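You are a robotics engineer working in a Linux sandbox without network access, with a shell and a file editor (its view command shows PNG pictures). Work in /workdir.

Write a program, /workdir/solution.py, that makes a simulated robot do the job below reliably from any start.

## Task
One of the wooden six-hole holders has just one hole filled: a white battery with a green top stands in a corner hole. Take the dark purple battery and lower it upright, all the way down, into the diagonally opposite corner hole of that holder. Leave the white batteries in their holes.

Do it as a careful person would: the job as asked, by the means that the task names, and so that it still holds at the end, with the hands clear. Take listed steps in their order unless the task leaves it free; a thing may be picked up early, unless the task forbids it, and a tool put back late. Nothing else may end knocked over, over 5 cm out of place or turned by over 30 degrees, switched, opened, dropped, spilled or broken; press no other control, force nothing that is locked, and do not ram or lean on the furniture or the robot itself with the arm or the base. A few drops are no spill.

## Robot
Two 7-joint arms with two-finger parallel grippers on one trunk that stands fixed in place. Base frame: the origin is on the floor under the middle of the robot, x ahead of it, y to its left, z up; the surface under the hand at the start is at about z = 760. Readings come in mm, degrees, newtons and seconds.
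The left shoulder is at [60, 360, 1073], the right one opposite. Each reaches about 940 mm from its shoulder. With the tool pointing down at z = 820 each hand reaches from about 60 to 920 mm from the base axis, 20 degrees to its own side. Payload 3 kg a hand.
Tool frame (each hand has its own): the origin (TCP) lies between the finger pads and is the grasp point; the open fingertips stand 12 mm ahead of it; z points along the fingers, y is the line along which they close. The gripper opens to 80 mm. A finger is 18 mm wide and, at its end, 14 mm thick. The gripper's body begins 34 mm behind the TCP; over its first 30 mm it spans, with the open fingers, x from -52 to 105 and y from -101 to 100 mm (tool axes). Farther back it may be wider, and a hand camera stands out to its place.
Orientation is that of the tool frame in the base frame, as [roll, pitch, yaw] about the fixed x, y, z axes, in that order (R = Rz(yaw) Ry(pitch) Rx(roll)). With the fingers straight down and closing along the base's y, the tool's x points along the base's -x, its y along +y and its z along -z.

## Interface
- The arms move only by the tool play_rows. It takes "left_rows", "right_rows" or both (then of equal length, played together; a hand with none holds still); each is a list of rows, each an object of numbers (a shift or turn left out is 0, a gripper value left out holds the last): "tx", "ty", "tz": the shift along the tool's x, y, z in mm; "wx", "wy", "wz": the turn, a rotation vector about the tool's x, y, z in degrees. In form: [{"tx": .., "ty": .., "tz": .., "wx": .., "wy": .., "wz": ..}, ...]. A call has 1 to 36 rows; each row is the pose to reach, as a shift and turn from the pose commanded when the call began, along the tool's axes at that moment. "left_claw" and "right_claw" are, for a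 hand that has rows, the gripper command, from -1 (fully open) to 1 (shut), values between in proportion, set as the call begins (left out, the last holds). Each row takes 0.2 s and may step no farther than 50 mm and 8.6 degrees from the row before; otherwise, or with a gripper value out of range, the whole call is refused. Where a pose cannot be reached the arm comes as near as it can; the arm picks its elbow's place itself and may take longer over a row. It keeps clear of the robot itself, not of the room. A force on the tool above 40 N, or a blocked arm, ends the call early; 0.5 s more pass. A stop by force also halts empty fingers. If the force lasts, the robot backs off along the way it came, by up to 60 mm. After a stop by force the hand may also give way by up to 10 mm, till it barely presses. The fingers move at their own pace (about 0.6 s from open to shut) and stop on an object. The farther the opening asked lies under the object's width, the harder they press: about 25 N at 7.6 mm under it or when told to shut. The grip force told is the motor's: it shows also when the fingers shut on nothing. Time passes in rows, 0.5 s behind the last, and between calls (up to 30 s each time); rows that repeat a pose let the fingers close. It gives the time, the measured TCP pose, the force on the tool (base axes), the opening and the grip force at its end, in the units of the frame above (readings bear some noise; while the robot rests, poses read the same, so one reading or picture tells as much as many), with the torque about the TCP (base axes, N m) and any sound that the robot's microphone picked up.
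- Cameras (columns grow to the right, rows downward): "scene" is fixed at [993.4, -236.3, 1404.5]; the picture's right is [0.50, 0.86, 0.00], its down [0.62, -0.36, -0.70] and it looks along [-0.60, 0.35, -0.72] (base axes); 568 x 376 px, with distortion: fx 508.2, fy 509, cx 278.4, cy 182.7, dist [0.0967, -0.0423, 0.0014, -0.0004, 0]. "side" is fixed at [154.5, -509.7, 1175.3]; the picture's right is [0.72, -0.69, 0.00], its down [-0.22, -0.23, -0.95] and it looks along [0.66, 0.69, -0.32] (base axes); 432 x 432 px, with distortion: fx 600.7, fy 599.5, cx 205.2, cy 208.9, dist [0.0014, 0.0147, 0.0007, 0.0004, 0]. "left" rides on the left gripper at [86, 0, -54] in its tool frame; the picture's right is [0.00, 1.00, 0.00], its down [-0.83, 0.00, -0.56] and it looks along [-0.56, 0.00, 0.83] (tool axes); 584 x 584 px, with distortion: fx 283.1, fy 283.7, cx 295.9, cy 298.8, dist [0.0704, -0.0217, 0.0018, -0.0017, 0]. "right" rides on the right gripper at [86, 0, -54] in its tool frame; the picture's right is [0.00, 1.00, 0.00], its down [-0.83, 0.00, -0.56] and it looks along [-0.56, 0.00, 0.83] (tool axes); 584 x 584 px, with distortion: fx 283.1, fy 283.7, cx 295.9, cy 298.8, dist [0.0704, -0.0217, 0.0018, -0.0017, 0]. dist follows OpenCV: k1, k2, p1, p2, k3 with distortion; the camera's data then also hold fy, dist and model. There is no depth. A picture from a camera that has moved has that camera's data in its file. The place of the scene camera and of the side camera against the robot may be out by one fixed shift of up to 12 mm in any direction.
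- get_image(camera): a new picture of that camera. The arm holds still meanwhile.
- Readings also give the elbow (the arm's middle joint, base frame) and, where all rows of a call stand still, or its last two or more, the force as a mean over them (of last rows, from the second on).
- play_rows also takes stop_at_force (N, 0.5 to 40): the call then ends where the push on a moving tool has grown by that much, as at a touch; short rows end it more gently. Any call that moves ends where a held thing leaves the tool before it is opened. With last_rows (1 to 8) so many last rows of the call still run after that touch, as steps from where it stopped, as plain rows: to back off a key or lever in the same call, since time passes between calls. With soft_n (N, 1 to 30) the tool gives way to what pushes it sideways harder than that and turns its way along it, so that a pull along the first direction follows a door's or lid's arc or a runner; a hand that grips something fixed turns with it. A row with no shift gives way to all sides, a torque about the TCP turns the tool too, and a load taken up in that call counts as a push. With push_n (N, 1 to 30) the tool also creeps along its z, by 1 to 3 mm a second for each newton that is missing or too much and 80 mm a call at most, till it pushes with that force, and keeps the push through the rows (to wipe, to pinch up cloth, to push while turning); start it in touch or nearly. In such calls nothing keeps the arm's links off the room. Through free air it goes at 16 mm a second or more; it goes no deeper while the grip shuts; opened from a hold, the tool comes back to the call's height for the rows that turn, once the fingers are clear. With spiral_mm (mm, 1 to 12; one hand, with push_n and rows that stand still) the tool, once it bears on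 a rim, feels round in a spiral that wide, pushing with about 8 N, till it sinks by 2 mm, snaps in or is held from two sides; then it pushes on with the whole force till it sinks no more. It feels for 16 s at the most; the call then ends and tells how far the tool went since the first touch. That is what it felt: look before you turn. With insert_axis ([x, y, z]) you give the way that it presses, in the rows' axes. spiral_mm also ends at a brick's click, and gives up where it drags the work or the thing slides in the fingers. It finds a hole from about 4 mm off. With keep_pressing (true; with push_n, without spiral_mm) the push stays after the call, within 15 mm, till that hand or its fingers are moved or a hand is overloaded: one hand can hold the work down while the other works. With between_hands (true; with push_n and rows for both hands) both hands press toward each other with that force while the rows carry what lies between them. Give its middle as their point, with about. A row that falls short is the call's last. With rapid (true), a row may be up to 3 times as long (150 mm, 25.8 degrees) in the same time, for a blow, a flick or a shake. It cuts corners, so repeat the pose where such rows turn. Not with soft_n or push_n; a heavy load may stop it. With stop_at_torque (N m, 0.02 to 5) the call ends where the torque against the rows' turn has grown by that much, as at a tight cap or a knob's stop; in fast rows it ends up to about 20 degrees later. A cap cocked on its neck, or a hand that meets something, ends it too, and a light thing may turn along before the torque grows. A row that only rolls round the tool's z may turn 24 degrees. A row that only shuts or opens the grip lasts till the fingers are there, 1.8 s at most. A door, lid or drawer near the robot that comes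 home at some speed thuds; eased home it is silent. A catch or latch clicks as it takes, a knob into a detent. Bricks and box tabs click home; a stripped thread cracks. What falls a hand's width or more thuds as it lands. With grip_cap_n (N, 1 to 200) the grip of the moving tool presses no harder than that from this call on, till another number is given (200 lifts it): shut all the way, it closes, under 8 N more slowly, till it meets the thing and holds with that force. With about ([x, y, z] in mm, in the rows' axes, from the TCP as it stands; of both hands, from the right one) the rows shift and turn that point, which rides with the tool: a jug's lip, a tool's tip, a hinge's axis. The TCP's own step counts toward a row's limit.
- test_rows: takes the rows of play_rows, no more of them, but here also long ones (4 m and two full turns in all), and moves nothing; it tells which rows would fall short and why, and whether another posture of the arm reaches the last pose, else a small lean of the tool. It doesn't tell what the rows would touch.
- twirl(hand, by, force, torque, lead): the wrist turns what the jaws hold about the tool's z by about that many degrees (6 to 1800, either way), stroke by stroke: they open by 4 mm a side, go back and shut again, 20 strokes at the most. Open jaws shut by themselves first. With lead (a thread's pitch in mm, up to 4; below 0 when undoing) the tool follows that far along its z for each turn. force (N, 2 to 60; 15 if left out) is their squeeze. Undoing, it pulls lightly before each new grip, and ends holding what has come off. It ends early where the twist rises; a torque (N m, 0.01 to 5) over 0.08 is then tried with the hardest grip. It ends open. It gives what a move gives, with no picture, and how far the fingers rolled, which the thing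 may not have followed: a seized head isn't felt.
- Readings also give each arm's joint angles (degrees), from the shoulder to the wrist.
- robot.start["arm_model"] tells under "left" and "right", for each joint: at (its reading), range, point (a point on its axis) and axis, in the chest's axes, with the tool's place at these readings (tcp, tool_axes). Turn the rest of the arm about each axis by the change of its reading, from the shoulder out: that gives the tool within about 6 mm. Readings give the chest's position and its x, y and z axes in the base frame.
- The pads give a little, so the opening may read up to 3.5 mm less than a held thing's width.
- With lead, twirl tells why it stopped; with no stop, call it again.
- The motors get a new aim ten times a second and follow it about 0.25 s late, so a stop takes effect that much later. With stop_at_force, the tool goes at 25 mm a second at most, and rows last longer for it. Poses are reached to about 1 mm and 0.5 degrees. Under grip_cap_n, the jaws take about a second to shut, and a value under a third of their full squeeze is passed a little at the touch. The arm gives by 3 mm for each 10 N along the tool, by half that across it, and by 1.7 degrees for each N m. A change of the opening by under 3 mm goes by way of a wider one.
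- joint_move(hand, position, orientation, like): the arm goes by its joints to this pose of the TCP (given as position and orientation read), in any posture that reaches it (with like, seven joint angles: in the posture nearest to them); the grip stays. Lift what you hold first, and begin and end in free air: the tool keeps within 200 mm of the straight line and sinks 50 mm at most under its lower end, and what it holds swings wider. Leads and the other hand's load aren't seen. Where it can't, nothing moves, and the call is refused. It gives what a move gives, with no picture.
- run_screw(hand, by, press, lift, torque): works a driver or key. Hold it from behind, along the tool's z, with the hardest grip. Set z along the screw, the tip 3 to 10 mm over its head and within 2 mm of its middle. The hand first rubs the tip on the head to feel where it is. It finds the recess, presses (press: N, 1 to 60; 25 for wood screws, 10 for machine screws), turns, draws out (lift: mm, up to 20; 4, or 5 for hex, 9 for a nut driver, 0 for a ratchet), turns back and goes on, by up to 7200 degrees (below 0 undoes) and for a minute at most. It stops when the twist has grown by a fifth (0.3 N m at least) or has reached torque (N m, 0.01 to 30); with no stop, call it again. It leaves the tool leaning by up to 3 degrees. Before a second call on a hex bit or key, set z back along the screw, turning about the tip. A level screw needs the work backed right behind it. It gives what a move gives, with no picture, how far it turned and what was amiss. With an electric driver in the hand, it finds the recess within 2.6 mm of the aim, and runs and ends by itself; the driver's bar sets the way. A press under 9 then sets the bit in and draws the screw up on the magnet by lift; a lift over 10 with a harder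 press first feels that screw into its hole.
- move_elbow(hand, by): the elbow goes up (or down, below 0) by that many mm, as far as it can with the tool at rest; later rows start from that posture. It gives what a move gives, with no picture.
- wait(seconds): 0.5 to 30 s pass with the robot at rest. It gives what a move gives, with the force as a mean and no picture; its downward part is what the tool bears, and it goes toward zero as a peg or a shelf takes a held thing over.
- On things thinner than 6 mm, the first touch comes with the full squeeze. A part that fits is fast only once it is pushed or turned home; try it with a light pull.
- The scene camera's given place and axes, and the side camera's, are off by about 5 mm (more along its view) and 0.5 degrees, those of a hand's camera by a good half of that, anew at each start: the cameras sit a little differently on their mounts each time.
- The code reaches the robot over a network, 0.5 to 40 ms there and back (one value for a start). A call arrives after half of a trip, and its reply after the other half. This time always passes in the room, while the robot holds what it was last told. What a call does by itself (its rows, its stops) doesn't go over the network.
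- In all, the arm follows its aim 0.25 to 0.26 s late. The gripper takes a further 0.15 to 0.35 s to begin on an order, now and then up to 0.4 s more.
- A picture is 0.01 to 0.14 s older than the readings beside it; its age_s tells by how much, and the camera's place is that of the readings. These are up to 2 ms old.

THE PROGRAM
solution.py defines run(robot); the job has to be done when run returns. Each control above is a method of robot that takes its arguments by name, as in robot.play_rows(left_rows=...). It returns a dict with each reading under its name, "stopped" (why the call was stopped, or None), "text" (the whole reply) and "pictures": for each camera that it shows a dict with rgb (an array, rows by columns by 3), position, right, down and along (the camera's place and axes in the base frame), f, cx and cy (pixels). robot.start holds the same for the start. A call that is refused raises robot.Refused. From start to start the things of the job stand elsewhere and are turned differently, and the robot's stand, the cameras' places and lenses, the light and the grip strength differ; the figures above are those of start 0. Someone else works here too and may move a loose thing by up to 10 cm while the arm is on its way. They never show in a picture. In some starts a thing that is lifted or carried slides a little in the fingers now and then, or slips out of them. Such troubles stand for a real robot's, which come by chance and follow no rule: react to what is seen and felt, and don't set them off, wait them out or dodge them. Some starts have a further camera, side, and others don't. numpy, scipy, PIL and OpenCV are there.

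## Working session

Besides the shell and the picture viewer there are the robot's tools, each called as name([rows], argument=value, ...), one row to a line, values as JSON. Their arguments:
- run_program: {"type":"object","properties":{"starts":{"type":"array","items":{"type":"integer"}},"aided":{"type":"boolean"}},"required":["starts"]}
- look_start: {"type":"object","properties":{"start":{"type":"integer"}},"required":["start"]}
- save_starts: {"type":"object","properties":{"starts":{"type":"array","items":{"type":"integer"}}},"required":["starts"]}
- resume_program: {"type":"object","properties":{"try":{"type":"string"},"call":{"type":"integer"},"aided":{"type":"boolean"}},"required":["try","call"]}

Start 0 reads:
t: 0.0
left_position: [506.4, 156.7, 1021.4]
left_orientation: [-180.0, 0.0, -180.0]
left_force: [-0.1, 0.1, 0.2]
left_wrist_torque: [0.03, -0.03, 0.0]
left_grip_width: 79.7
left_gripper_force: 0.0
left_joint angles: [18.9, -6.3, 5.5, 133.7, 0.8, 52.6, 23.9]
left_elbow: [101.9, 336.3, 1395.6]
right_position: [604.0, -251.5, 1017.1]
right_orientation: [180.0, 0.0, -180.0]
right_force: [0.0, 0.3, -0.3]
right_wrist_torque: [-0.01, -0.01, -0.04]
right_grip_width: 80.1
right_gripper_force: 0.0
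right_joint angles: [6.0, 4.5, 5.4, 121.3, -0.5, 54.2, 11.7]
right_elbow: [161.9, -340.1, 1382.8]
chest position: [-0.0, 0.0, 1073.1]
chest axes: [[1.0, -0.0002, 0.0], [0.0002, 1.0, 0.0], [0.0, 0.0, 1.0]]
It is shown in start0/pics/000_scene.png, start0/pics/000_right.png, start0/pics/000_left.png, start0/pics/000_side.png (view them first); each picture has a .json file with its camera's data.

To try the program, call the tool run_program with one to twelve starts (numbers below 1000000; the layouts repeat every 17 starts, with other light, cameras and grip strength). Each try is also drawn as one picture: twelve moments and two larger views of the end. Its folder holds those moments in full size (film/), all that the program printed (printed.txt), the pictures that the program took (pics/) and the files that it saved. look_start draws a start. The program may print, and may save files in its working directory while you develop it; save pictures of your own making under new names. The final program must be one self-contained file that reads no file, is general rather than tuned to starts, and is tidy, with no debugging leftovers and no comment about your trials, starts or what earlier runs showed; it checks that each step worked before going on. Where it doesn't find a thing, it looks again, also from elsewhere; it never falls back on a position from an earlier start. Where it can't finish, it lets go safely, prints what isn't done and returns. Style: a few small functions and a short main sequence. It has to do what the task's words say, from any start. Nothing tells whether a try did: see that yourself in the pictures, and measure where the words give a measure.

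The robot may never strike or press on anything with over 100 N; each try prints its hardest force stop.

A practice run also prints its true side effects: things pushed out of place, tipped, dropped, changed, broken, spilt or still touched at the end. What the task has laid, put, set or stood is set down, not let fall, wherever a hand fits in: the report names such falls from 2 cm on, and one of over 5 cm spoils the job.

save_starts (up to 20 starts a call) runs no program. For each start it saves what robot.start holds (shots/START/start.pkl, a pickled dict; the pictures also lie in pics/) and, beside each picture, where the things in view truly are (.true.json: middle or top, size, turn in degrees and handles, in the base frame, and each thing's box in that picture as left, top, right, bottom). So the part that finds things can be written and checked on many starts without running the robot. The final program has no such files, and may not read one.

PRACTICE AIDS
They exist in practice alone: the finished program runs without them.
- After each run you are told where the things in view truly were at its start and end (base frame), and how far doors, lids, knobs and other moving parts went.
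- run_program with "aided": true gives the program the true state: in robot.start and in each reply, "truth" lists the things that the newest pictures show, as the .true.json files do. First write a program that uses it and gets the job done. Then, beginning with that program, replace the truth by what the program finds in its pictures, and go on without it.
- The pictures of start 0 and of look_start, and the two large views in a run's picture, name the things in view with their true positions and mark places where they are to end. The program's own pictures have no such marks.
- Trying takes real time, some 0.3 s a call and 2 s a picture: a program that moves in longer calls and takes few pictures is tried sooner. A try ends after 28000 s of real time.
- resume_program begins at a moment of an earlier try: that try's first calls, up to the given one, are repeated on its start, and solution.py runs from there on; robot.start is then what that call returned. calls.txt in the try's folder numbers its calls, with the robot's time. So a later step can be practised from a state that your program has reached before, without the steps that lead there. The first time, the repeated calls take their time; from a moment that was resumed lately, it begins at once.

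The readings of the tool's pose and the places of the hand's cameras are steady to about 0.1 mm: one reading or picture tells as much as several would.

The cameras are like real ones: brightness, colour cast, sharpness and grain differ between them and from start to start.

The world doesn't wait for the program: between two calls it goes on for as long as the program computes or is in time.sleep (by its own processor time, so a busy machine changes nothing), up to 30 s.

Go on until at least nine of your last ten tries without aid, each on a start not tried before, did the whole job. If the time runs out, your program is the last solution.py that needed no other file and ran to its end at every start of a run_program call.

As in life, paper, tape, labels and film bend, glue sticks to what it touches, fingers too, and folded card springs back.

```bash
cd /workdir; ls -laR . | head -50; cat start0/pics/*.json
```

```text
.:
total 16
drwxr-xr-x  4 agent agent 4096 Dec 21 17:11 .
drwxr-xr-x 22 root  root  4096 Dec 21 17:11 ..
drwxr-xr-x  2 agent agent 4096 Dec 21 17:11 pics
drwxr-xr-x  3 agent agent 4096 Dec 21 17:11 start0

./pics:
total 8
drwxr-xr-x 2 agent agent 4096 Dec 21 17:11 .
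drwxr-xr-x 4 agent agent 4096 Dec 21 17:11 ..

./start0:
total 12
drwxr-xr-x 3 agent agent 4096 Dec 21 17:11 .
drwxr-xr-x 4 agent agent 4096 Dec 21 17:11 ..
drwxr-xr-x 2 agent agent 4096 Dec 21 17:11 pics

./start0/pics:
total 1380
drwxr-xr-x 2 agent agent   4096 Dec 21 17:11 .
drwxr-xr-x 3 agent agent   4096 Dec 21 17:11 ..
-rw-r--r-- 1 agent agent    274 Jan  1  1970 000_left.json
-rw-r--r-- 1 agent agent 437647 Jan  1  1970 000_left.png
-rw-r--r-- 1 agent agent    271 Jan  1  1970 000_right.json
-rw-r--r-- 1 agent agent 396148 Jan  1  1970 000_right.png
-rw-r--r-- 1 agent agent    274 Jan  1  1970 000_scene.json
-rw-r--r-- 1 agent agent 291343 Jan  1  1970 000_scene.png
-rw-r--r-- 1 agent agent    274 Jan  1  1970 000_side.json
-rw-r--r-- 1 agent agent 254631 Jan  1  1970 000_side.png
{"position": [420.6, 157.5, 1075.4], "right": [0.0007, 1.0, -0.0003], "down": [0.8257, -0.0004, 0.5641], "along": [0.5641, -0.0007, -0.8257], "f": 283.1, "cx": 295.9, "cy": 298.8, "fy": 283.7, "dist": [0.0704, -0.0217, 0.0018, -0.0017, 0], "model": "radial", "age_s": 0.027}{"position": [517.9, -251.7, 1070.4], "right": [0.0008, 1.0, 0.0], "down": [0.8257, -0.0006, 0.5642], "along": [0.5642, -0.0005, -0.8257], "f": 283.1, "cx": 295.9, "cy": 298.8, "fy": 283.7, "dist": [0.0704, -0.0217, 0.0018, -0.0017, 0], "model": "radial", "age_s": 0.023}{"position": [993.4, -236.3, 1404.5], "right": [0.5017, 0.865, 0.0], "down": [0.6191, -0.3591, -0.6984], "along": [-0.6042, 0.3504, -0.7157], "f": 508.2, "cx": 278.4, "cy": 182.7, "fy": 509.0, "dist": [0.0967, -0.0423, 0.0014, -0.0004, 0], "model": "radial", "age_s": 0.084}{"position": [154.5, -509.7, 1175.3], "right": [0.7233, -0.6906, 0.0], "down": [-0.2183, -0.2287, -0.9487], "along": [0.6551, 0.6862, -0.3162], "f": 600.7, "cx": 205.2, "cy": 208.9, "fy":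 599.5, "dist": [0.0014, 0.0147, 0.0007, 0.0004, 0], "model": "radial", "age_s": 0.084}
```

View /workdir/start0/pics/000_scene.png

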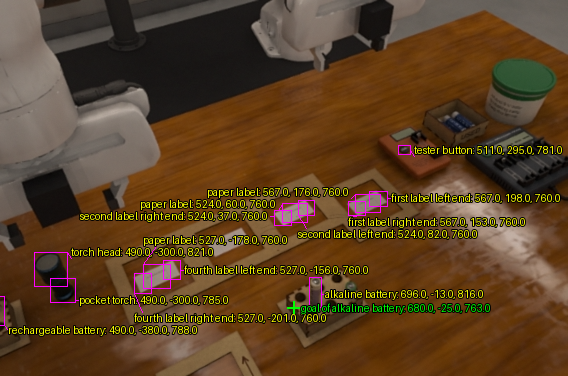

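View /workdir/start0/pics/000_right.png

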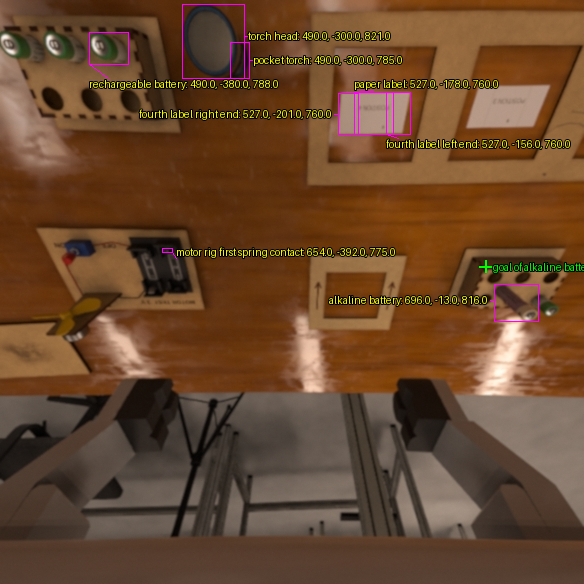

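View /workdir/start0/pics/000_left.png

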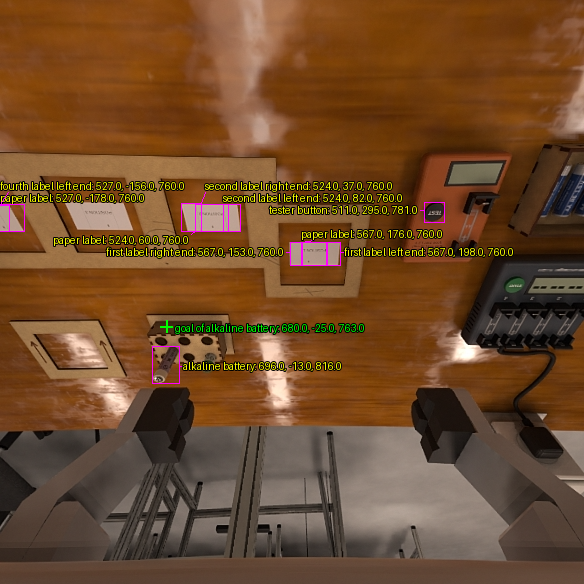

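View /workdir/start0/pics/000_side.png

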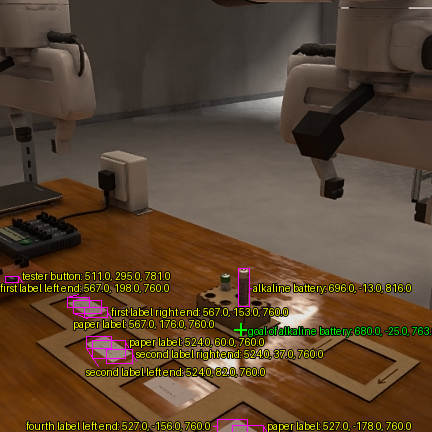

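save_starts(starts=[0,1,2,3,4,5,6,7,8,9,10,11,12,13,14,15,16])

```text
shots/0: start.pkl, pics/000_scene.true.json, pics/000_right.true.json, pics/000_left.true.json, pics/000_side.true.json
shots/1: start.pkl, pics/000_scene.true.json, pics/000_right.true.json, pics/000_left.true.json, pics/000_side.true.json
shots/2: start.pkl, pics/000_scene.true.json, pics/000_right.true.json, pics/000_left.true.json, pics/000_side.true.json
shots/3: start.pkl, pics/000_scene.true.json, pics/000_right.true.json, pics/000_left.true.json, pics/000_side.true.json
shots/4: start.pkl, pics/000_scene.true.json, pics/000_right.true.json, pics/000_left.true.json, pics/000_side.true.json
shots/5: start.pkl, pics/000_scene.true.json, pics/000_right.true.json, pics/000_left.true.json, pics/000_side.true.json
shots/6: start.pkl, pics/000_scene.true.json, pics/000_right.true.json, pics/000_left.true.json, pics/000_side.true.json
shots/7: start.pkl, pics/000_scene.true.json, pics/000_right.true.json, pics/000_left.true.json, pics/000_side.true.json
shots/8: start.pkl, pics/000_scene.true.json, pics/000_right.true.json, pics/000_left.true.json, pics/000_side.true.json
shots/9: start.pkl, pics/000_scene.true.json, pics/000_right.true.json, pics/000_left.true.json, pics/000_side.true.json
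shots/10: start.pkl, pics/000_scene.true.json, pics/000_right.true.json, pics/000_left.true.json, pics/000_side.true.json
shots/11: start.pkl, pics/000_scene.true.json, pics/000_right.true.json, pics/000_left.true.json, pics/000_side.true.json
shots/12: start.pkl, pics/000_scene.true.json, pics/000_right.true.json, pics/000_left.true.json, pics/000_side.true.json
shots/13: start.pkl, pics/000_scene.true.json, pics/000_right.true.json, pics/000_left.true.json, pics/000_side.true.json
shots/14: start.pkl, pics/000_scene.true.json, pics/000_right.true.json, pics/000_left.true.json, pics/000_side.true.json
shots/15: start.pkl, pics/000_scene.true.json, pics/000_right.true.json, pics/000_left.true.json, pics/000_side.true.json
shots/16: start.pkl, pics/000_scene.true.json, pics/000_right.true.json, pics/000_left.true.json, pics/000_side.true.json
```

```bash
cd /workdir; ls -R shots | head -40; nproc; python3 -c "import cv2,scipy,numpy,sys;print(cv2.__version__,scipy.__version__,numpy.__version__,sys.version)"; pip list 2>/dev/null
```

```text
shots:
0
1
10
11
12
13
14
15
16
2
3
4
5
6
7
8
9

shots/0:
pics
start.pkl

shots/0/pics:
000_left.json
000_left.png
000_left.true.json
000_right.json
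000_right.png
000_right.true.json
000_scene.json
000_scene.png
000_scene.true.json
000_side.json
000_side.png
000_side.true.json

shots/1:
pics
start.pkl
2
4.12.0 1.16.1 2.3.5 3.13.15 (main, Aug  5 2026, 12:25:43) [GCC 15.3.0]
```

```bash
cd /workdir; cat shots/0/pics/000_left.true.json; echo; cat shots/0/pics/000_scene.true.json | head -c 5000; echo; python3 -c "
import pickle
s=pickle.load(open('shots/0/start.pkl','rb'))
for k,v in s.items():
    if k!='pictures': print(k,repr(v)[:1500])
for k,v in s['pictures'].items(): print(k,{a:(b if a!='rgb' else b.shape) for a,b in v.items()})
"
```

```text
{"time_s": 0.0, "things": [{"name": "alkaline battery", "centre": [696.0, -13.0, 816.0], "size": [14.0, 14.0, 50.0], "yaw": -90.0, "tilt": 0, "foot_top_z": [790.0, 841.0], "box": [152, 346, 179, 383]}, {"name": "wooden battery holder front right hole", "top": [680.0, -25.0, 763.0], "size": [16.0, 16.0], "yaw": -90.0}, {"name": "torch head", "centre": [490.0, -300.0, 821.0], "size": [32.0, 32.0, 36.0], "yaw": -90.0, "tilt": 0, "foot_top_z": [803.0, 839.0]}, {"name": "pocket torch", "centre": [490.0, -300.0, 785.0], "size": [26.0, 26.0, 50.0], "yaw": -90.0, "tilt": 0, "foot_top_z": [760.0, 810.0]}, {"name": "first label right end", "centre": [567.0, 153.0, 760.0], "moves": "turns", "axis": [-1.0, 0.0, 0.0], "pivot": [567.0, 161.0, 760.0], "now": -0.0, "shut_open": [-150.0, 150.0], "box": [290, 242, 302, 265]}, {"name": "paper label", "centre": [567.0, 176.0, 760.0], "size": [30.0, 30.0, 0.0], "yaw": -90.0, "tilt": 0, "foot_top_z": [760.0, 760.0], "box": [301, 242, 327, 265]}, {"name": "first label left end", "centre": [567.0, 198.0, 760.0], "moves": "turns", "axis": [1.0, 0.0, 0.0], "pivot": [567.0, 191.0, 760.0], "now": -0.0, "shut_open": [-150.0, 150.0], "box": [326, 242, 340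, 265]}, {"name": "second label left end", "centre": [524.0, 82.0, 760.0], "moves": "turns", "axis": [1.0, 0.0, 0.0], "pivot": [524.0, 75.0, 760.0], "now": -0.0, "shut_open": [-150.0, 150.0], "box": [223, 204, 240, 231]}, {"name": "fourth label right end", "centre": [527.0, -201.0, 760.0], "moves": "turns", "axis": [-1.0, 0.0, 0.0], "pivot": [527.0, -193.0, 760.0], "now": -0.0, "shut_open": [-150.0, 150.0]}, {"name": "tester button", "centre": [511.0, 295.0, 781.0], "handles": [[511.0, 295.0, 784.0]], "moves": "slides", "axis": [0.0, 0.0, -1.0], "now": -0.0, "shut_open": [0.0, 2.0], "box": [424, 202, 444, 222]}, {"name": "paper label", "centre": [527.0, -178.0, 760.0], "size": [30.0, 30.0, 0.0], "yaw": -90.0, "tilt": 0, "foot_top_z": [760.0, 760.0], "box": [-7, 205, 9, 231]}, {"name": "paper label", "centre": [524.0, 60.0, 760.0], "size": [30.0, 30.0, 0.0], "yaw": -90.0, "tilt": 0, "foot_top_z": [760.0, 760.0], "box": [195, 204, 228, 231]}, {"name": "motor rig first spring contact", "centre": [654.0, -392.0, 775.0], "moves": "slides", "axis": [-1.0, 0.0, 0.0], "now": -0.0, "shut_open": [0.0, 4.0]}, {"name": "fourth label left end", "centre": [527.0, -156.0, 760.0], "moves": "turns", "axis": [1.0, 0.0, 0.0], "pivot": [527.0, -163.0, 760.0], "now": -0.0, "shut_open": [-150.0, 150.0], "box": [-7, 204, 24, 231]}, {"name": "rechargeable battery", "centre": [490.0, -380.0, 788.0], "size": [14.0, 14.0, 50.0], "yaw": 10.0, "tilt": 0, "foot_top_z": [763.0, 813.0]}, {"name": "second label right end", "centre": [524.0, 37.0, 760.0], "moves": "turns", "axis": [-1.0, 0.0, 0.0], "pivot": [524.0, 45.0, 760.0], "now": -0.0, "shut_open": [-150.0, 150.0], "box": [181, 203, 201, 231]}]}
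{"time_s": 0.0, "things": [{"name": "alkaline battery", "centre": [696.0, -13.0, 816.0], "size": [14.0, 14.0, 50.0], "yaw": -90.0, "tilt": 0, "foot_top_z": [790.0, 841.0], "box": [309, 277, 321, 307]}, {"name": "wooden battery holder front right hole", "top": [680.0, -25.0, 763.0], "size": [16.0, 16.0], "yaw": -90.0}, {"name": "torch head", "centre": [490.0, -300.0, 821.0], "size": [32.0, 32.0, 36.0], "yaw": -90.0, "tilt": 0, "foot_top_z": [803.0, 839.0], "box": [34, 252, 67, 286]}, {"name": "pocket torch", "centre": [490.0, -300.0, 785.0], "size": [26.0, 26.0, 50.0], "yaw": -90.0, "tilt": 0, "foot_top_z": [760.0, 810.0], "box": [50, 278, 75, 302]}, {"name": "first label right end", "centre": [567.0, 153.0, 760.0], "moves": "turns", "axis": [-1.0, 0.0, 0.0], "pivot": [567.0, 161.0, 760.0], "now": -0.0, "shut_open": [-150.0, 150.0], "box": [348, 201, 365, 215]}, {"name": "paper label", "centre": [567.0, 176.0, 760.0], "size": [30.0, 30.0, 0.0], "yaw": -90.0, "tilt": 0, "foot_top_z": [760.0, 760.0], "box": [355, 194, 380, 212]}, {"name": "first label left end", "centre": [567.0, 198.0, 760.0], "moves": "turns", "axis": [1.0, 0.0, 0.0], "pivot": [567.0, 191.0, 760.0], "now": -0.0, "shut_open": [-150.0, 150.0], "box": [369, 191, 387, 206]}, {"name": "second label left end", "centre": [524.0, 82.0, 760.0], "moves": "turns", "axis": [1.0, 0.0, 0.0], "pivot": [524.0, 75.0, 760.0], "now": -0.0, "shut_open": [-150.0, 150.0], "box": [298, 200, 314, 215]}, {"name": "fourth label right end", "centre": [527.0, -201.0, 760.0], "moves": "turns", "axis": [-1.0, 0.0, 0.0], "pivot": [527.0, -193.0, 760.0], "now": -0.0, "shut_open": [-150.0, 150.0], "box": [134, 273, 151, 293]}, {"name": "tester button", "centre": [511.0, 295.0, 781.0], "handles": [[511.0, 295.0, 784.0]], "moves": "slides",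 "axis": [0.0, 0.0, -1.0], "now": -0.0, "shut_open": [0.0, 2.0], "box": [398, 145, 410, 154]}, {"name": "paper label", "centre": [527.0, -178.0, 760.0], "size": [30.0, 30.0, 0.0], "yaw": -90.0, "tilt": 0, "foot_top_z": [760.0, 760.0], "box": [143, 264, 170, 288]}, {"name": "paper label", "centre": [524.0, 60.0, 760.0], "size": [30.0, 30.0, 0.0], "yaw": -90.0, "tilt": 0, "foot_top_z": [760.0, 760.0], "box": [282, 203, 307, 222]}, {"name": "motor rig first spring contact", "centre": [654.0, -392.0, 775.0], "moves": "slides", "axis": [-1.0, 0.0, 0.0], "now": -0.0, "shut_open": [0.0, 4.0]}, {"name": "fourth label left end", "centre": [527.0, -156.0, 760.0], "moves": "turns", "axis": [1.0, 0.0, 0.0], "pivot": [527.0, -163.0, 760.0], "now": -0.0, "shut_open": [-150.0, 150.0], "box": [163, 260, 180, 279]}, {"name": "rechargeable battery", "centre": [490.0, -380.0, 788.0], "size": [14.0, 14.0, 50.0], "yaw": 10.0, "tilt": 0, "foot_top_z": [763.0, 813.0], "box": [-19, 296, 4, 325]}, {"name": "second label right end", "centre": [524.0, 37.0, 760.0], "moves": "turns", "axis": [-1.0, 0.0, 0.0], "pivot": [524.0, 45.0, 760.0], "now": -0.0, "shut_open": [-150.0, 150.0], "box": [274, 210, 291, 225]}]}
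stopped None
text 't: 0.0\nleft_position: [506.4, 156.7, 1021.4]\nleft_orientation: [-180.0, 0.0, -180.0]\nleft_force: [-0.1, 0.1, 0.2]\nleft_wrist_torque: [0.03, -0.03, 0.0]\nleft_grip_width: 79.7\nleft_gripper_force: 0.0\nleft_joint angles: [18.9, -6.3, 5.5, 133.7, 0.8, 52.6, 23.9]\nleft_elbow: [101.9, 336.3, 1395.6]\nright_position: [604.0, -251.5, 1017.1]\nright_orientation: [180.0, 0.0, -180.0]\nright_force: [0.0, 0.3, -0.3]\nright_wrist_torque: [-0.01, -0.01, -0.04]\nright_grip_width: 80.1\nright_gripper_force: 0.0\nright_joint angles: [6.0, 4.5, 5.4, 121.3, -0.5, 54.2, 11.7]\nright_elbow: [161.9, -340.1, 1382.8]\nchest position: [-0.0, 0.0, 1073.1]\nchest axes: [[1.0, -0.0002, 0.0], [0.0002, 1.0, 0.0], [0.0, 0.0, 1.0]]'
t 0.0
left_position [506.4, 156.7, 1021.4]
left_orientation [-180.0, 0.0, -180.0]
left_force [-0.1, 0.1, 0.2]
left_wrist_torque [0.03, -0.03, 0.0]
left_grip_width 79.7
left_gripper_force 0.0
left_joint angles [18.9, -6.3, 5.5, 133.7, 0.8, 52.6, 23.9]
left_elbow [101.9, 336.3, 1395.6]
right_position [604.0, -251.5, 1017.1]
right_orientation [180.0, 0.0, -180.0]
right_force [0.0, 0.3, -0.3]
right_wrist_torque [-0.01, -0.01, -0.04]
right_grip_width 80.1
right_gripper_force 0.0
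right_joint angles [6.0, 4.5, 5.4, 121.3, -0.5, 54.2, 11.7]
right_elbow [161.9, -340.1, 1382.8]
chest position [-0.0, 0.0, 1073.1]
chest axes [[1.0, -0.0002, 0.0], [0.0002, 1.0, 0.0], [0.0, 0.0, 1.0]]
arm_model {'left': {'at': [18.9, -6.32, 5.5, 133.69, 0.76, 52.59, 23.9], 'range': [[-164.0, 164.0], [-99.0, 99.0], [-164.0, 164.0], [6.0, 174.0], [-164.0, 164.0], [-33.0, 179.0], [-209.0, 119.0]], 'point': [[60.0, 360.0, 0.0], [60.0, 360.0, 0.0], [27.1, 371.3, 314.1], [101.7, 337.3, 323.1], [426.0, 192.4, 155.4], [426.0, 192.4, 155.4], [506.5, 156.7, 48.4]], 'axis': [[0.0, 0.0, -1.0], [0.324, 0.9461, 0.0], [0.1041, -0.0357, -0.9939], [0.4126, 0.9108, 0.0106], [-0.7263, 0.322, 0.6074], [0.4053, 0.9142, 0.0], [-0.0001, 0.0001, 1.0]], 'slides': [False, False, False, False, False, False, False], 'tcp': [506.5, 156.7, -51.6], 'tool_axes': [[-1.0, 0.0002, -0.0001], [0.0002, 1.0, -0.0001], [0.0001, -0.0001, -1.0]]}, 'right': {'at': [6.02, 4.5, 5.35, 121.28, -0.51, 54.24, 11.66], 'range': [[-164.0, 164.0], [-99.0, 99.0], [-164.0, 164.0], [6.0, 174.0], [-164.0, 164.0], [-33.0, 179.0], [-209.0, 119.0]], 'point': [[60.0, -360.0, 0.0], [60.0, -360.0, 0.0], [84.6, -357.4, 315.0], [165.3, -341.2, 308.6], [517.8, -269.2, 151.1], [517.8, -269.2, 151.1], [604.0, -251.4, 44.2]], 'axis': [[0.0, 0.0, 1.0], [-0.1048, 0.9945, 0.0], [0.0779, 0.0082, 0.9969], [-0.1968, 0.9804, 0.0073], [0.7948, 0.1639, -0.5844], [-0.202, 0.9794, 0.0], [0.0001, 0.0001, -1.0]], 'slides': [False, False, False, False, False, False, False], 'tcp': [604.0, -251.4, -55.8], 'tool_axes': [[-1.0, 0.0001, -0.0001], [0.0001, 1.0, 0.0001], [0.0001, 0.0001, -1.0]]}}
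scene {'position': array([ 993.4, -236.3, 1404.5]), 'right': array([0.5017, 0.865 , 0.    ]), 'down': array([ 0.6191, -0.3591, -0.6984]), 'along': array([-0.6042,  0.3504, -0.7157]), 'f': 508.2, 'cx': 278.4, 'cy': 182.7, 'fy': 509.0, 'dist': array([ 0.0967, -0.0423,  0.0014, -0.0004,  0.    ]), 'model': 'radial', 'age_s': 0.084, 'rgb': (376, 568, 3)}
right {'position': array([ 517.9, -251.7, 1070.4]), 'right': array([8.e-04, 1.e+00, 0.e+00]), 'down': array([ 8.257e-01, -6.000e-04,  5.642e-01]), 'along': array([ 5.642e-01, -5.000e-04, -8.257e-01]), 'f': 283.1, 'cx': 295.9, 'cy': 298.8, 'fy': 283.7, 'dist': array([ 0.0704, -0.0217,  0.0018, -0.0017,  0.    ]), 'model': 'radial', 'age_s': 0.023, 'rgb': (584, 584, 3)}
left {'position': array([ 420.6,  157.5, 1075.4]), 'right': array([ 7.e-04,  1.e+00, -3.e-04]), 'down': array([ 8.257e-01, -4.000e-04,  5.641e-01]), 'along': array([ 5.641e-01, -7.000e-04, -8.257e-01]), 'f': 283.1, 'cx': 295.9, 'cy': 298.8, 'fy': 283.7, 'dist': array([ 0.0704, -0.0217,  0.0018, -0.0017,  0.    ]), 'model': 'radial', 'age_s': 0.027, 'rgb': (584, 584, 3)}
side {'position': array([ 154.5, -509.7, 1175.3]), 'right': array([ 0.7233, -0.6906,  0.    ]), 'down': array([-0.2183, -0.2287, -0.9487]), 'along': array([ 0.6551,  0.6862, -0.3162]), 'f': 600.7, 'cx': 205.2, 'cy': 208.9, 'fy': 599.5, 'dist': array([0.0014, 0.0147, 0.0007, 0.0004, 0.    ]), 'model': 'radial', 'age_s': 0.084, 'rgb': (432, 432, 3)}
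```

```bash
cd /workdir; mkdir -p v; python3 -c "
import pickle,json,cv2,numpy as np
for i in range(17):
    s=pickle.load(open(f'shots/{i}/start.pkl','rb'))
    t={}
    for c in s['pictures']:
        for x in json.load(open(f'shots/{i}/pics/000_{c}.true.json'))['things']:
            if 'batter' in x['name']: t[x['name']]=(x.get('centre',x.get('top')),x.get('yaw'),x.get('tilt'))
    print(i,s['left_position'],s['right_position'],s['left_orientation'],s['chest position'],{k:(v['rgb'].shape[:2],v['f']) for k,v in s['pictures'].items()}, s['pictures']['scene']['position'])
    for k in t: print('    ',k,t[k])
for cam in ['scene','left','right']:
  for j in range(3):
    ims=[]
    for i in range(6*j,6*j+6):
        if i>16: ims.append(ims[-1]*0); continue
        s=pickle.load(open(f'shots/{i}/start.pkl','rb'))
        im=s['pictures'][cam]['rgb'][:,:,::-1].copy()
        im=cv2.resize(im,(600,400) if cam=='scene' else (584,584))
        cv2.putText(im,str(i),(5,25),0,1,(0,255,0),2)
        ims.append(im)
    cv2.imwrite(f'v/{cam}{j}.png',np.vstack([np.hstack(ims[:3]),np.hstack(ims[3:])]))
"
```

```text
0 [506.4, 156.7, 1021.4] [604.0, -251.5, 1017.1] [-180.0, 0.0, -180.0] [-0.0, 0.0, 1073.1] {'scene': ((376, 568), 508.2), 'right': ((584, 584), 283.1), 'left': ((584, 584), 283.1), 'side': ((432, 432), 600.7)} [ 993.4 -236.3 1404.5]
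     alkaline battery ([696.0, -13.0, 816.0], -90.0, 0)
     wooden battery holder front right hole ([680.0, -25.0, 763.0], -90.0, None)
     rechargeable battery ([490.0, -380.0, 788.0], 10.0, 0)
1 [649.3, 250.6, 980.8] [495.4, -252.9, 994.7] [-180.0, 0.0, -180.0] [0.0, -0.1, 1073.1] {'scene': ((376, 568), 508.2), 'right': ((584, 584), 283.1), 'left': ((584, 584), 283.1), 'side': ((432, 432), 524.5)} [1106.5 -124.  1525.1]
     alkaline battery ([840.0, -13.0, 816.0], -90.0, 0)
     wooden battery holder front right hole ([824.0, -25.0, 763.0], -90.0, None)
     rechargeable battery ([490.0, -380.0, 788.0], 10.0, 0)
     battery tester ([515.0, 315.0, 777.0], -90.0, 0)
2 [446.4, 292.6, 1078.4] [545.5, -157.7, 1026.5] [180.0, 0.0, -180.0] [0.1, -0.0, 1073.0] {'scene': ((376, 568), 508.2), 'right': ((584, 584), 283.1), 'left': ((584, 584), 283.1), 'side': ((432, 432), 600.7)} [1127.7 -208.2 1343.1]
     alkaline battery ([713.0, 94.0, 816.0], -92.0, 0)
     wooden battery holder front right hole ([712.0, 80.0, 763.0], -90.0, None)
     battery tester ([515.0, 315.0, 777.0], -90.0, 0)
3 [590.9, 155.7, 1004.9] [560.8, -311.8, 1031.2] [-180.0, 0.0, -180.0] [-0.1, -0.2, 1073.1] {'scene': ((376, 568), 508.2), 'right': ((584, 584), 283.1), 'left': ((584, 584), 283.1), 'side': ((432, 432), 600.7)} [ 957.6 -513.6 1330.3]
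     alkaline battery ([728.0, -58.0, 816.0], -90.0, 0)
     wooden battery holder front right hole ([712.0, -70.0, 763.0], -90.0, None)
     rechargeable battery ([490.0, -410.0, 788.0], 80.0, 0)
4 [546.6, 248.1, 1023.1] [521.3, -197.4, 1040.2] [180.0, 0.0, 180.0] [0.0, 0.1, 1073.0] {'scene': ((376, 568), 508.2), 'right': ((584, 584), 283.1), 'left': ((584, 584), 283.1), 'side': ((432, 432), 600.7)} [ 789.5 -297.9 1488.9]
     alkaline battery ([689.0, 37.0, 816.0], -90.0, 0)
     wooden battery holder front right hole ([673.0, 25.0, 763.0], -90.0, None)
     battery tester ([515.0, 365.0, 777.0], -90.0, 0)
     rechargeable battery ([490.0, -330.0, 788.0], 10.0, 0)
5 [523.9, 457.3, 1063.0] [644.8, -120.0, 1034.0] [180.0, 0.0, -180.0] [-0.0, 0.0, 1073.1] {'scene': ((376, 568), 508.2), 'right': ((584, 584), 283.1), 'left': ((584, 584), 283.1), 'side': ((432, 432), 600.7)} [ 731.6  738.6 1418.8]
     alkaline battery ([728.0, 206.0, 816.0], -90.0, 0)
     wooden battery holder front right hole ([712.0, 194.0, 763.0], -90.0, None)
     zinc carbon battery ([495.0, 502.0, 770.0], -90.0, 90)
     battery tester ([515.0, 365.0, 777.0], -90.0, 0)
6 [656.1, 223.1, 1032.2] [508.2, -316.7, 1055.8] [-180.0, 0.0, -180.0] [0.1, 0.1, 1073.0] {'scene': ((376, 568), 508.2), 'right': ((584, 584), 283.1), 'left': ((584, 584), 283.1), 'side': ((432, 432), 600.7)} [ 830.3 -708.9 1292.8]
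     alkaline battery ([821.0, -63.0, 816.0], -90.0, 0)
     wooden battery holder front right hole ([805.0, -75.0, 763.0], -90.0, None)
     rechargeable battery ([490.0, -460.0, 788.0], 80.0, 0)
     battery tester ([515.0, 265.0, 777.0], -90.0, 0)
7 [606.6, 265.5, 991.9] [525.7, -257.1, 1063.9] [-180.0, 0.0, -180.0] [0.2, -0.1, 1072.9] {'scene': ((376, 568), 508.2), 'right': ((584, 584), 283.1), 'left': ((584, 584), 283.1), 'side': ((432, 432), 600.7)} [1179.3 -194.4 1480.6]
     alkaline battery ([834.0, -63.0, 816.0], -90.0, 0)
     wooden battery holder front right hole ([818.0, -75.0, 763.0], -90.0, None)
     battery tester ([565.0, 265.0, 777.0], -90.0, 0)
     zinc carbon battery ([545.0, 402.0, 770.0], -90.0, 90)
     battery charger ([680.0, 400.0, 780.0], -90.0, 0)
8 [497.1, 256.4, 998.9] [618.6, -165.7, 1056.2] [180.0, 0.0, -180.0] [0.1, 0.1, 1072.9] {'scene': ((376, 568), 508.2), 'right': ((584, 584), 283.1), 'left': ((584, 584), 283.1), 'side': ((432, 432), 600.7)} [ 823.   516.1 1355.4]
     alkaline battery ([688.0, 37.0, 816.0], -90.0, 0)
     wooden battery holder front right hole ([672.0, 25.0, 763.0], -90.0, None)
     battery tester ([515.0, 365.0, 777.0], -90.0, 0)
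     zinc carbon battery ([495.0, 458.0, 770.0], 90.0, 90)
9 [545.8, 313.4, 996.1] [483.1, -43.4, 1007.1] [-180.0, 0.0, -180.0] [-0.1, -0.2, 1073.1] {'scene': ((376, 568), 508.2), 'right': ((584, 584), 283.1), 'left': ((584, 584), 283.1), 'side': ((432, 432), 600.7)} [ 812.1 -348.  1330. ]
     alkaline battery ([728.0, 166.0, 816.0], -90.0, 0)
     wooden battery holder front right hole ([712.0, 154.0, 763.0], -90.0, None)
     battery tester ([515.0, 315.0, 777.0], -90.0, 0)
     zinc carbon battery ([495.0, 430.0, 770.0], -90.0, 90)
10 [640.5, 280.9, 998.1] [558.1, -247.3, 1018.0] [-180.0, 0.0, -180.0] [0.1, 0.1, 1072.9] {'scene': ((376, 568), 508.2), 'right': ((584, 584), 283.1), 'left': ((584, 584), 283.1), 'side': ((432, 432), 600.7)} [ 995.8 -493.3 1398. ]
     alkaline battery ([849.0, -63.0, 816.0], -90.0, 0)
     wooden battery holder front right hole ([833.0, -75.0, 763.0], -90.0, None)
     battery charger ([630.0, 400.0, 780.0], -90.0, 0)
     battery tester ([515.0, 265.0, 777.0], -90.0, 0)
11 [513.4, 357.1, 982.1] [660.1, -213.8, 1041.8] [180.0, 0.0, -180.0] [-0.1, 0.0, 1073.1] {'scene': ((376, 568), 508.2), 'right': ((584, 584), 283.1), 'left': ((584, 584), 283.1), 'side': ((432, 432), 553.2)} [ 330.4 -511.8 1309.8]
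     alkaline battery ([728.0, 122.0, 816.0], -90.0, 0)
     wooden battery holder front right hole ([712.0, 110.0, 763.0], -90.0, None)
     battery tester ([515.0, 315.0, 777.0], -90.0, 0)
     zinc carbon battery ([495.0, 452.0, 770.0], -90.0, 90)
     battery charger ([630.0, 450.0, 780.0], -90.0, 0)
12 [652.7, 147.7, 979.0] [567.5, -348.8, 1083.8] [180.0, 0.0, -180.0] [0.0, 0.1, 1073.0] {'scene': ((376, 568), 508.2), 'right': ((584, 584), 283.1), 'left': ((584, 584), 283.1), 'side': ((432, 432), 600.7)} [1087.6 -265.1 1538.4]
     alkaline battery ([813.0, -63.0, 816.0], -90.0, 0)
     wooden battery holder front right hole ([797.0, -75.0, 763.0], -90.0, None)
     battery tester ([515.0, 265.0, 777.0], -90.0, 0)
     rechargeable battery ([827.0, -15.0, 788.0], -90.0, 0)
13 [526.2, 208.6, 979.2] [587.4, -155.8, 1049.9] [-180.0, 0.0, 180.0] [0.0, -0.0, 1073.0] {'scene': ((376, 568), 508.2), 'right': ((584, 584), 283.1), 'left': ((584, 584), 283.1), 'side': ((432, 432), 600.7)} [ 923.6  445.7 1360.9]
     alkaline battery ([778.0, 62.0, 816.0], -90.0, 0)
     wooden battery holder front right hole ([762.0, 50.0, 763.0], -90.0, None)
     battery tester ([565.0, 315.0, 777.0], -90.0, 0)
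     zinc carbon battery ([545.0, 408.0, 770.0], 90.0, 90)
14 [547.4, 165.6, 1000.6] [544.1, -254.5, 1047.8] [-180.0, 0.0, -180.0] [0.1, -0.1, 1072.9] {'scene': ((376, 568), 508.2), 'right': ((584, 584), 283.1), 'left': ((584, 584), 283.1), 'side': ((432, 432), 600.4)} [1234.8 -270.4 1388.5]
     alkaline battery ([878.0, -13.0, 816.0], -90.0, 0)
     wooden battery holder front right hole ([862.0, -25.0, 763.0], -90.0, None)
     battery tester ([565.0, 315.0, 777.0], -90.0, 0)
     rechargeable battery ([540.0, -380.0, 788.0], 10.0, 0)
15 [548.0, 255.0, 1005.4] [609.4, -180.2, 977.8] [-180.0, 0.0, -180.0] [0.2, -0.0, 1073.0] {'scene': ((376, 568), 508.2), 'right': ((584, 584), 283.1), 'left': ((584, 584), 283.1), 'side': ((432, 432), 600.7)} [ 998.3   33.8 1468. ]
     alkaline battery ([728.0, 90.0, 816.0], -90.0, 0)
     wooden battery holder front right hole ([712.0, 78.0, 763.0], -90.0, None)
     battery tester ([515.0, 315.0, 777.0], -90.0, 0)
16 [496.3, 286.4, 1043.3] [525.9, -100.9, 1007.4] [180.0, 0.0, 180.0] [0.1, 0.0, 1072.9] {'scene': ((376, 568), 508.2), 'right': ((584, 584), 283.1), 'left': ((584, 584), 283.1), 'side': ((432, 432), 600.7)} [1083.6 -479.5 1637.7]
     alkaline battery ([723.0, 115.0, 816.0], -37.0, 0)
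     wooden battery holder front right hole ([712.0, 124.0, 763.0], -90.0, None)
     battery tester ([515.0, 315.0, 777.0], -90.0, 0)
```

View /workdir/v/scene0.png

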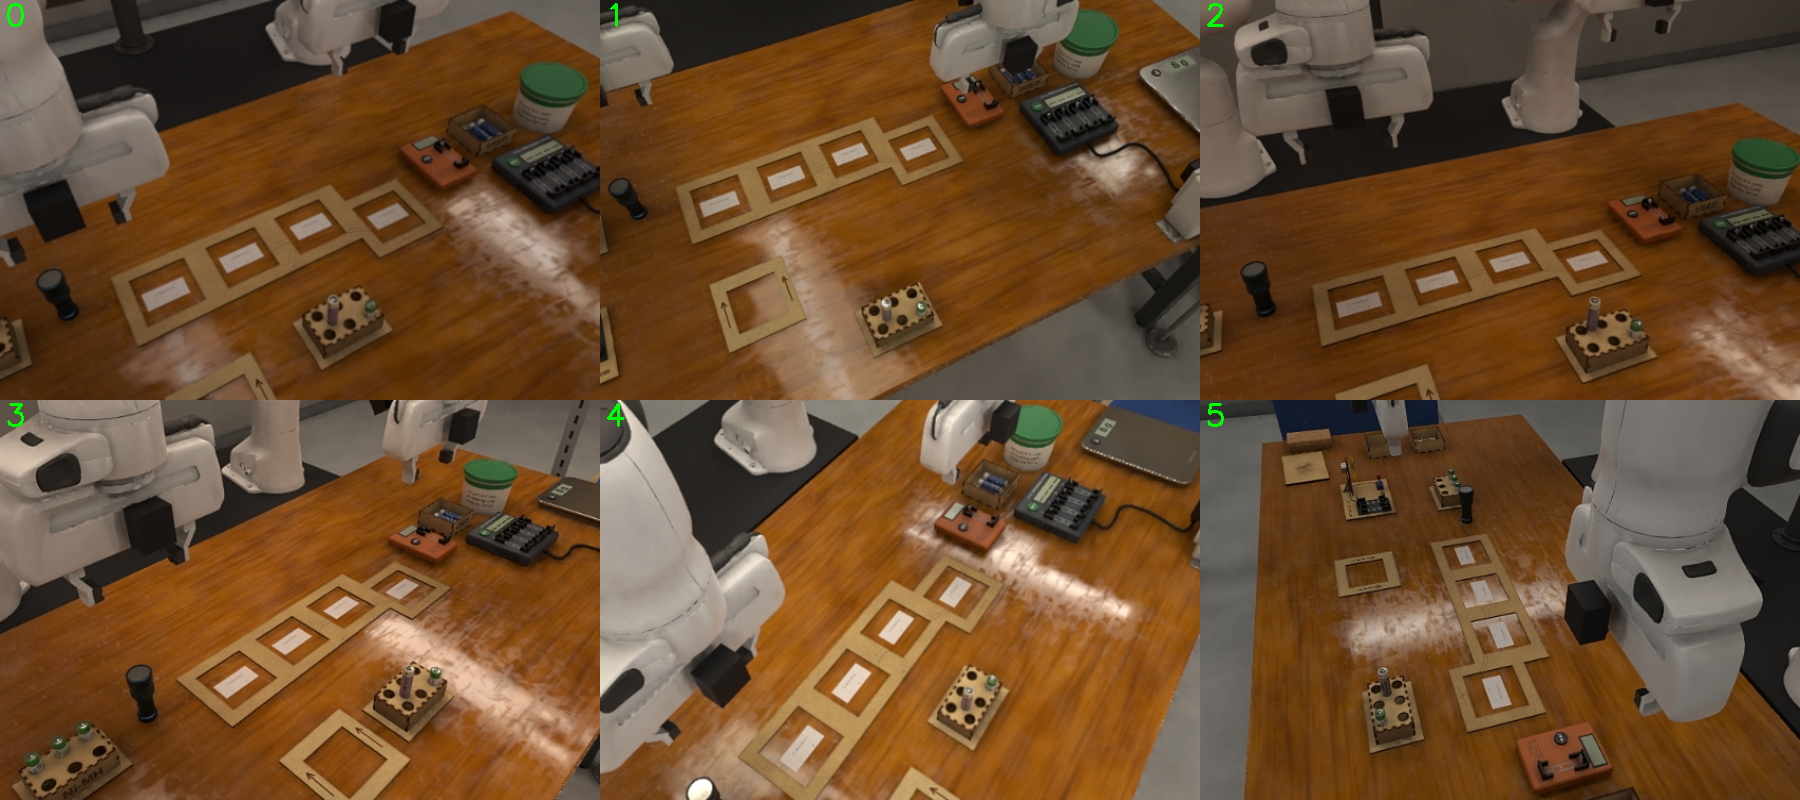

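View /workdir/v/left0.png

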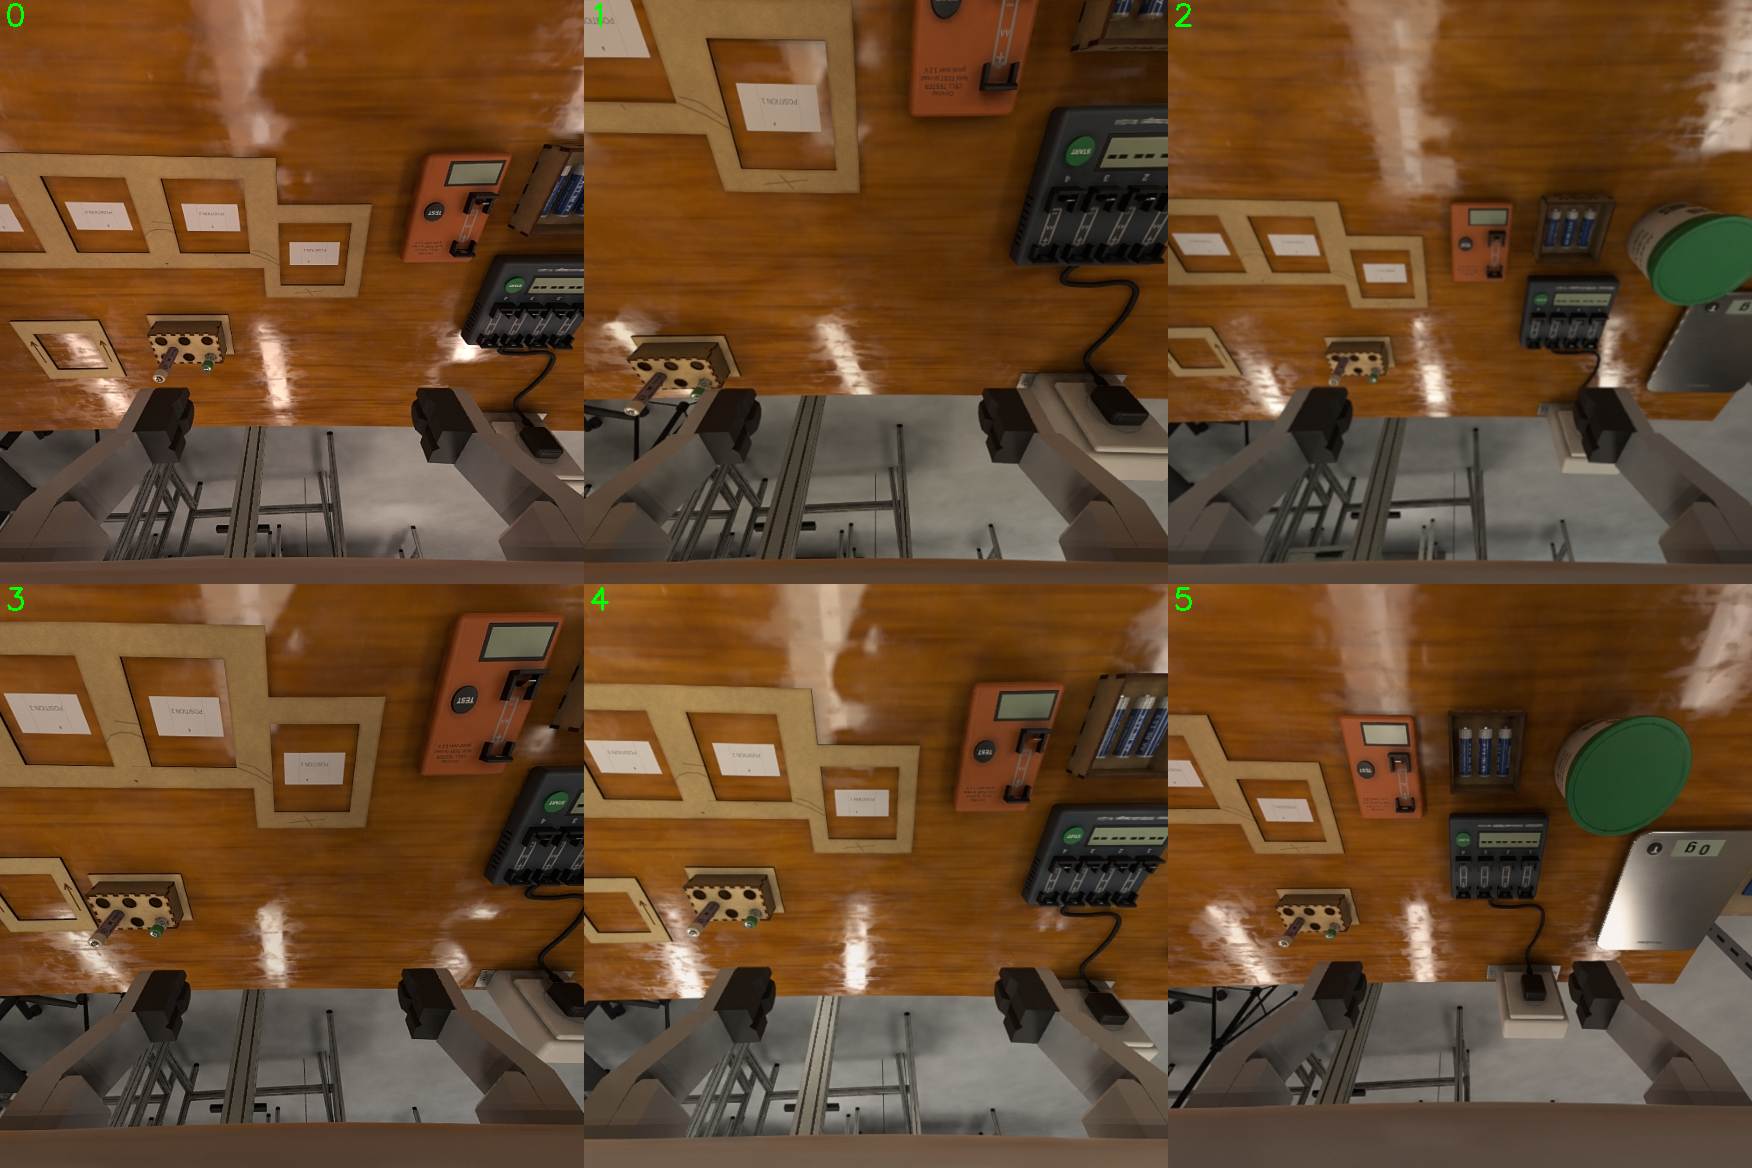

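```bash
cd /workdir; cat > util.py <<'E'
import pickle,json,cv2,numpy as np
def proj(p,P):
    P=np.atleast_2d(P).astype(float)-np.array(p['position'])
    R=np.array([p['right'],p['down'],p['along']])
    c=P@R.T; x=c[:,0]/c[:,2]; y=c[:,1]/c[:,2]
    k1,k2,p1,p2,k3=p['dist']; r=x*x+y*y; g=1+k1*r+k2*r*r+k3*r**3
    return np.stack([p['cx']+p['f']*(x*g+2*p1*x*y+p2*(r+2*x*x)),p['cy']+p['fy']*(y*g+p1*(r+2*y*y)+2*p2*x*y)],1)
def load(i):
    s=pickle.load(open(f'shots/{i}/start.pkl','rb'))
    t={}
    for c in s['pictures']:
        for x in json.load(open(f'shots/{i}/pics/000_{c}.true.json'))['things']:
            t[x['name']]=x
    return s,t
def crop(p,P,half=45,size=300):
    u=proj(p,P)[0]; d=(np.array(P)-p['position'])@np.array(p['along']); h=half*p['f']/d
    k=size/(2*h)
    M=np.array([[k,0,size/2-k*u[0]],[0,k,size/2-k*u[1]]])
    return cv2.warpAffine(p['rgb'][:,:,::-1],M,(size,size),flags=cv2.INTER_CUBIC)
def grid(ims,n):
    ims=list(ims)
    while len(ims)%n: ims.append(ims[0]*0)
    return np.vstack([np.hstack(ims[i:i+n]) for i in range(0,len(ims),n)])
E
python3 -c "
from util import *
for cam in ['scene','left','right','side']:
    ims=[]
    for i in range(17):
        s,t=load(i)
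        h=np.array(t['wooden battery holder front right hole']['top'])+[15,30,35]
        im=crop(s['pictures'][cam],h,80,300).copy(); cv2.putText(im,str(i),(5,25),0,1,(0,255,0),2); ims.append(im)
    cv2.imwrite(f'v/z{cam}.png',grid(ims,6))
"
```

```text
(no output)
```

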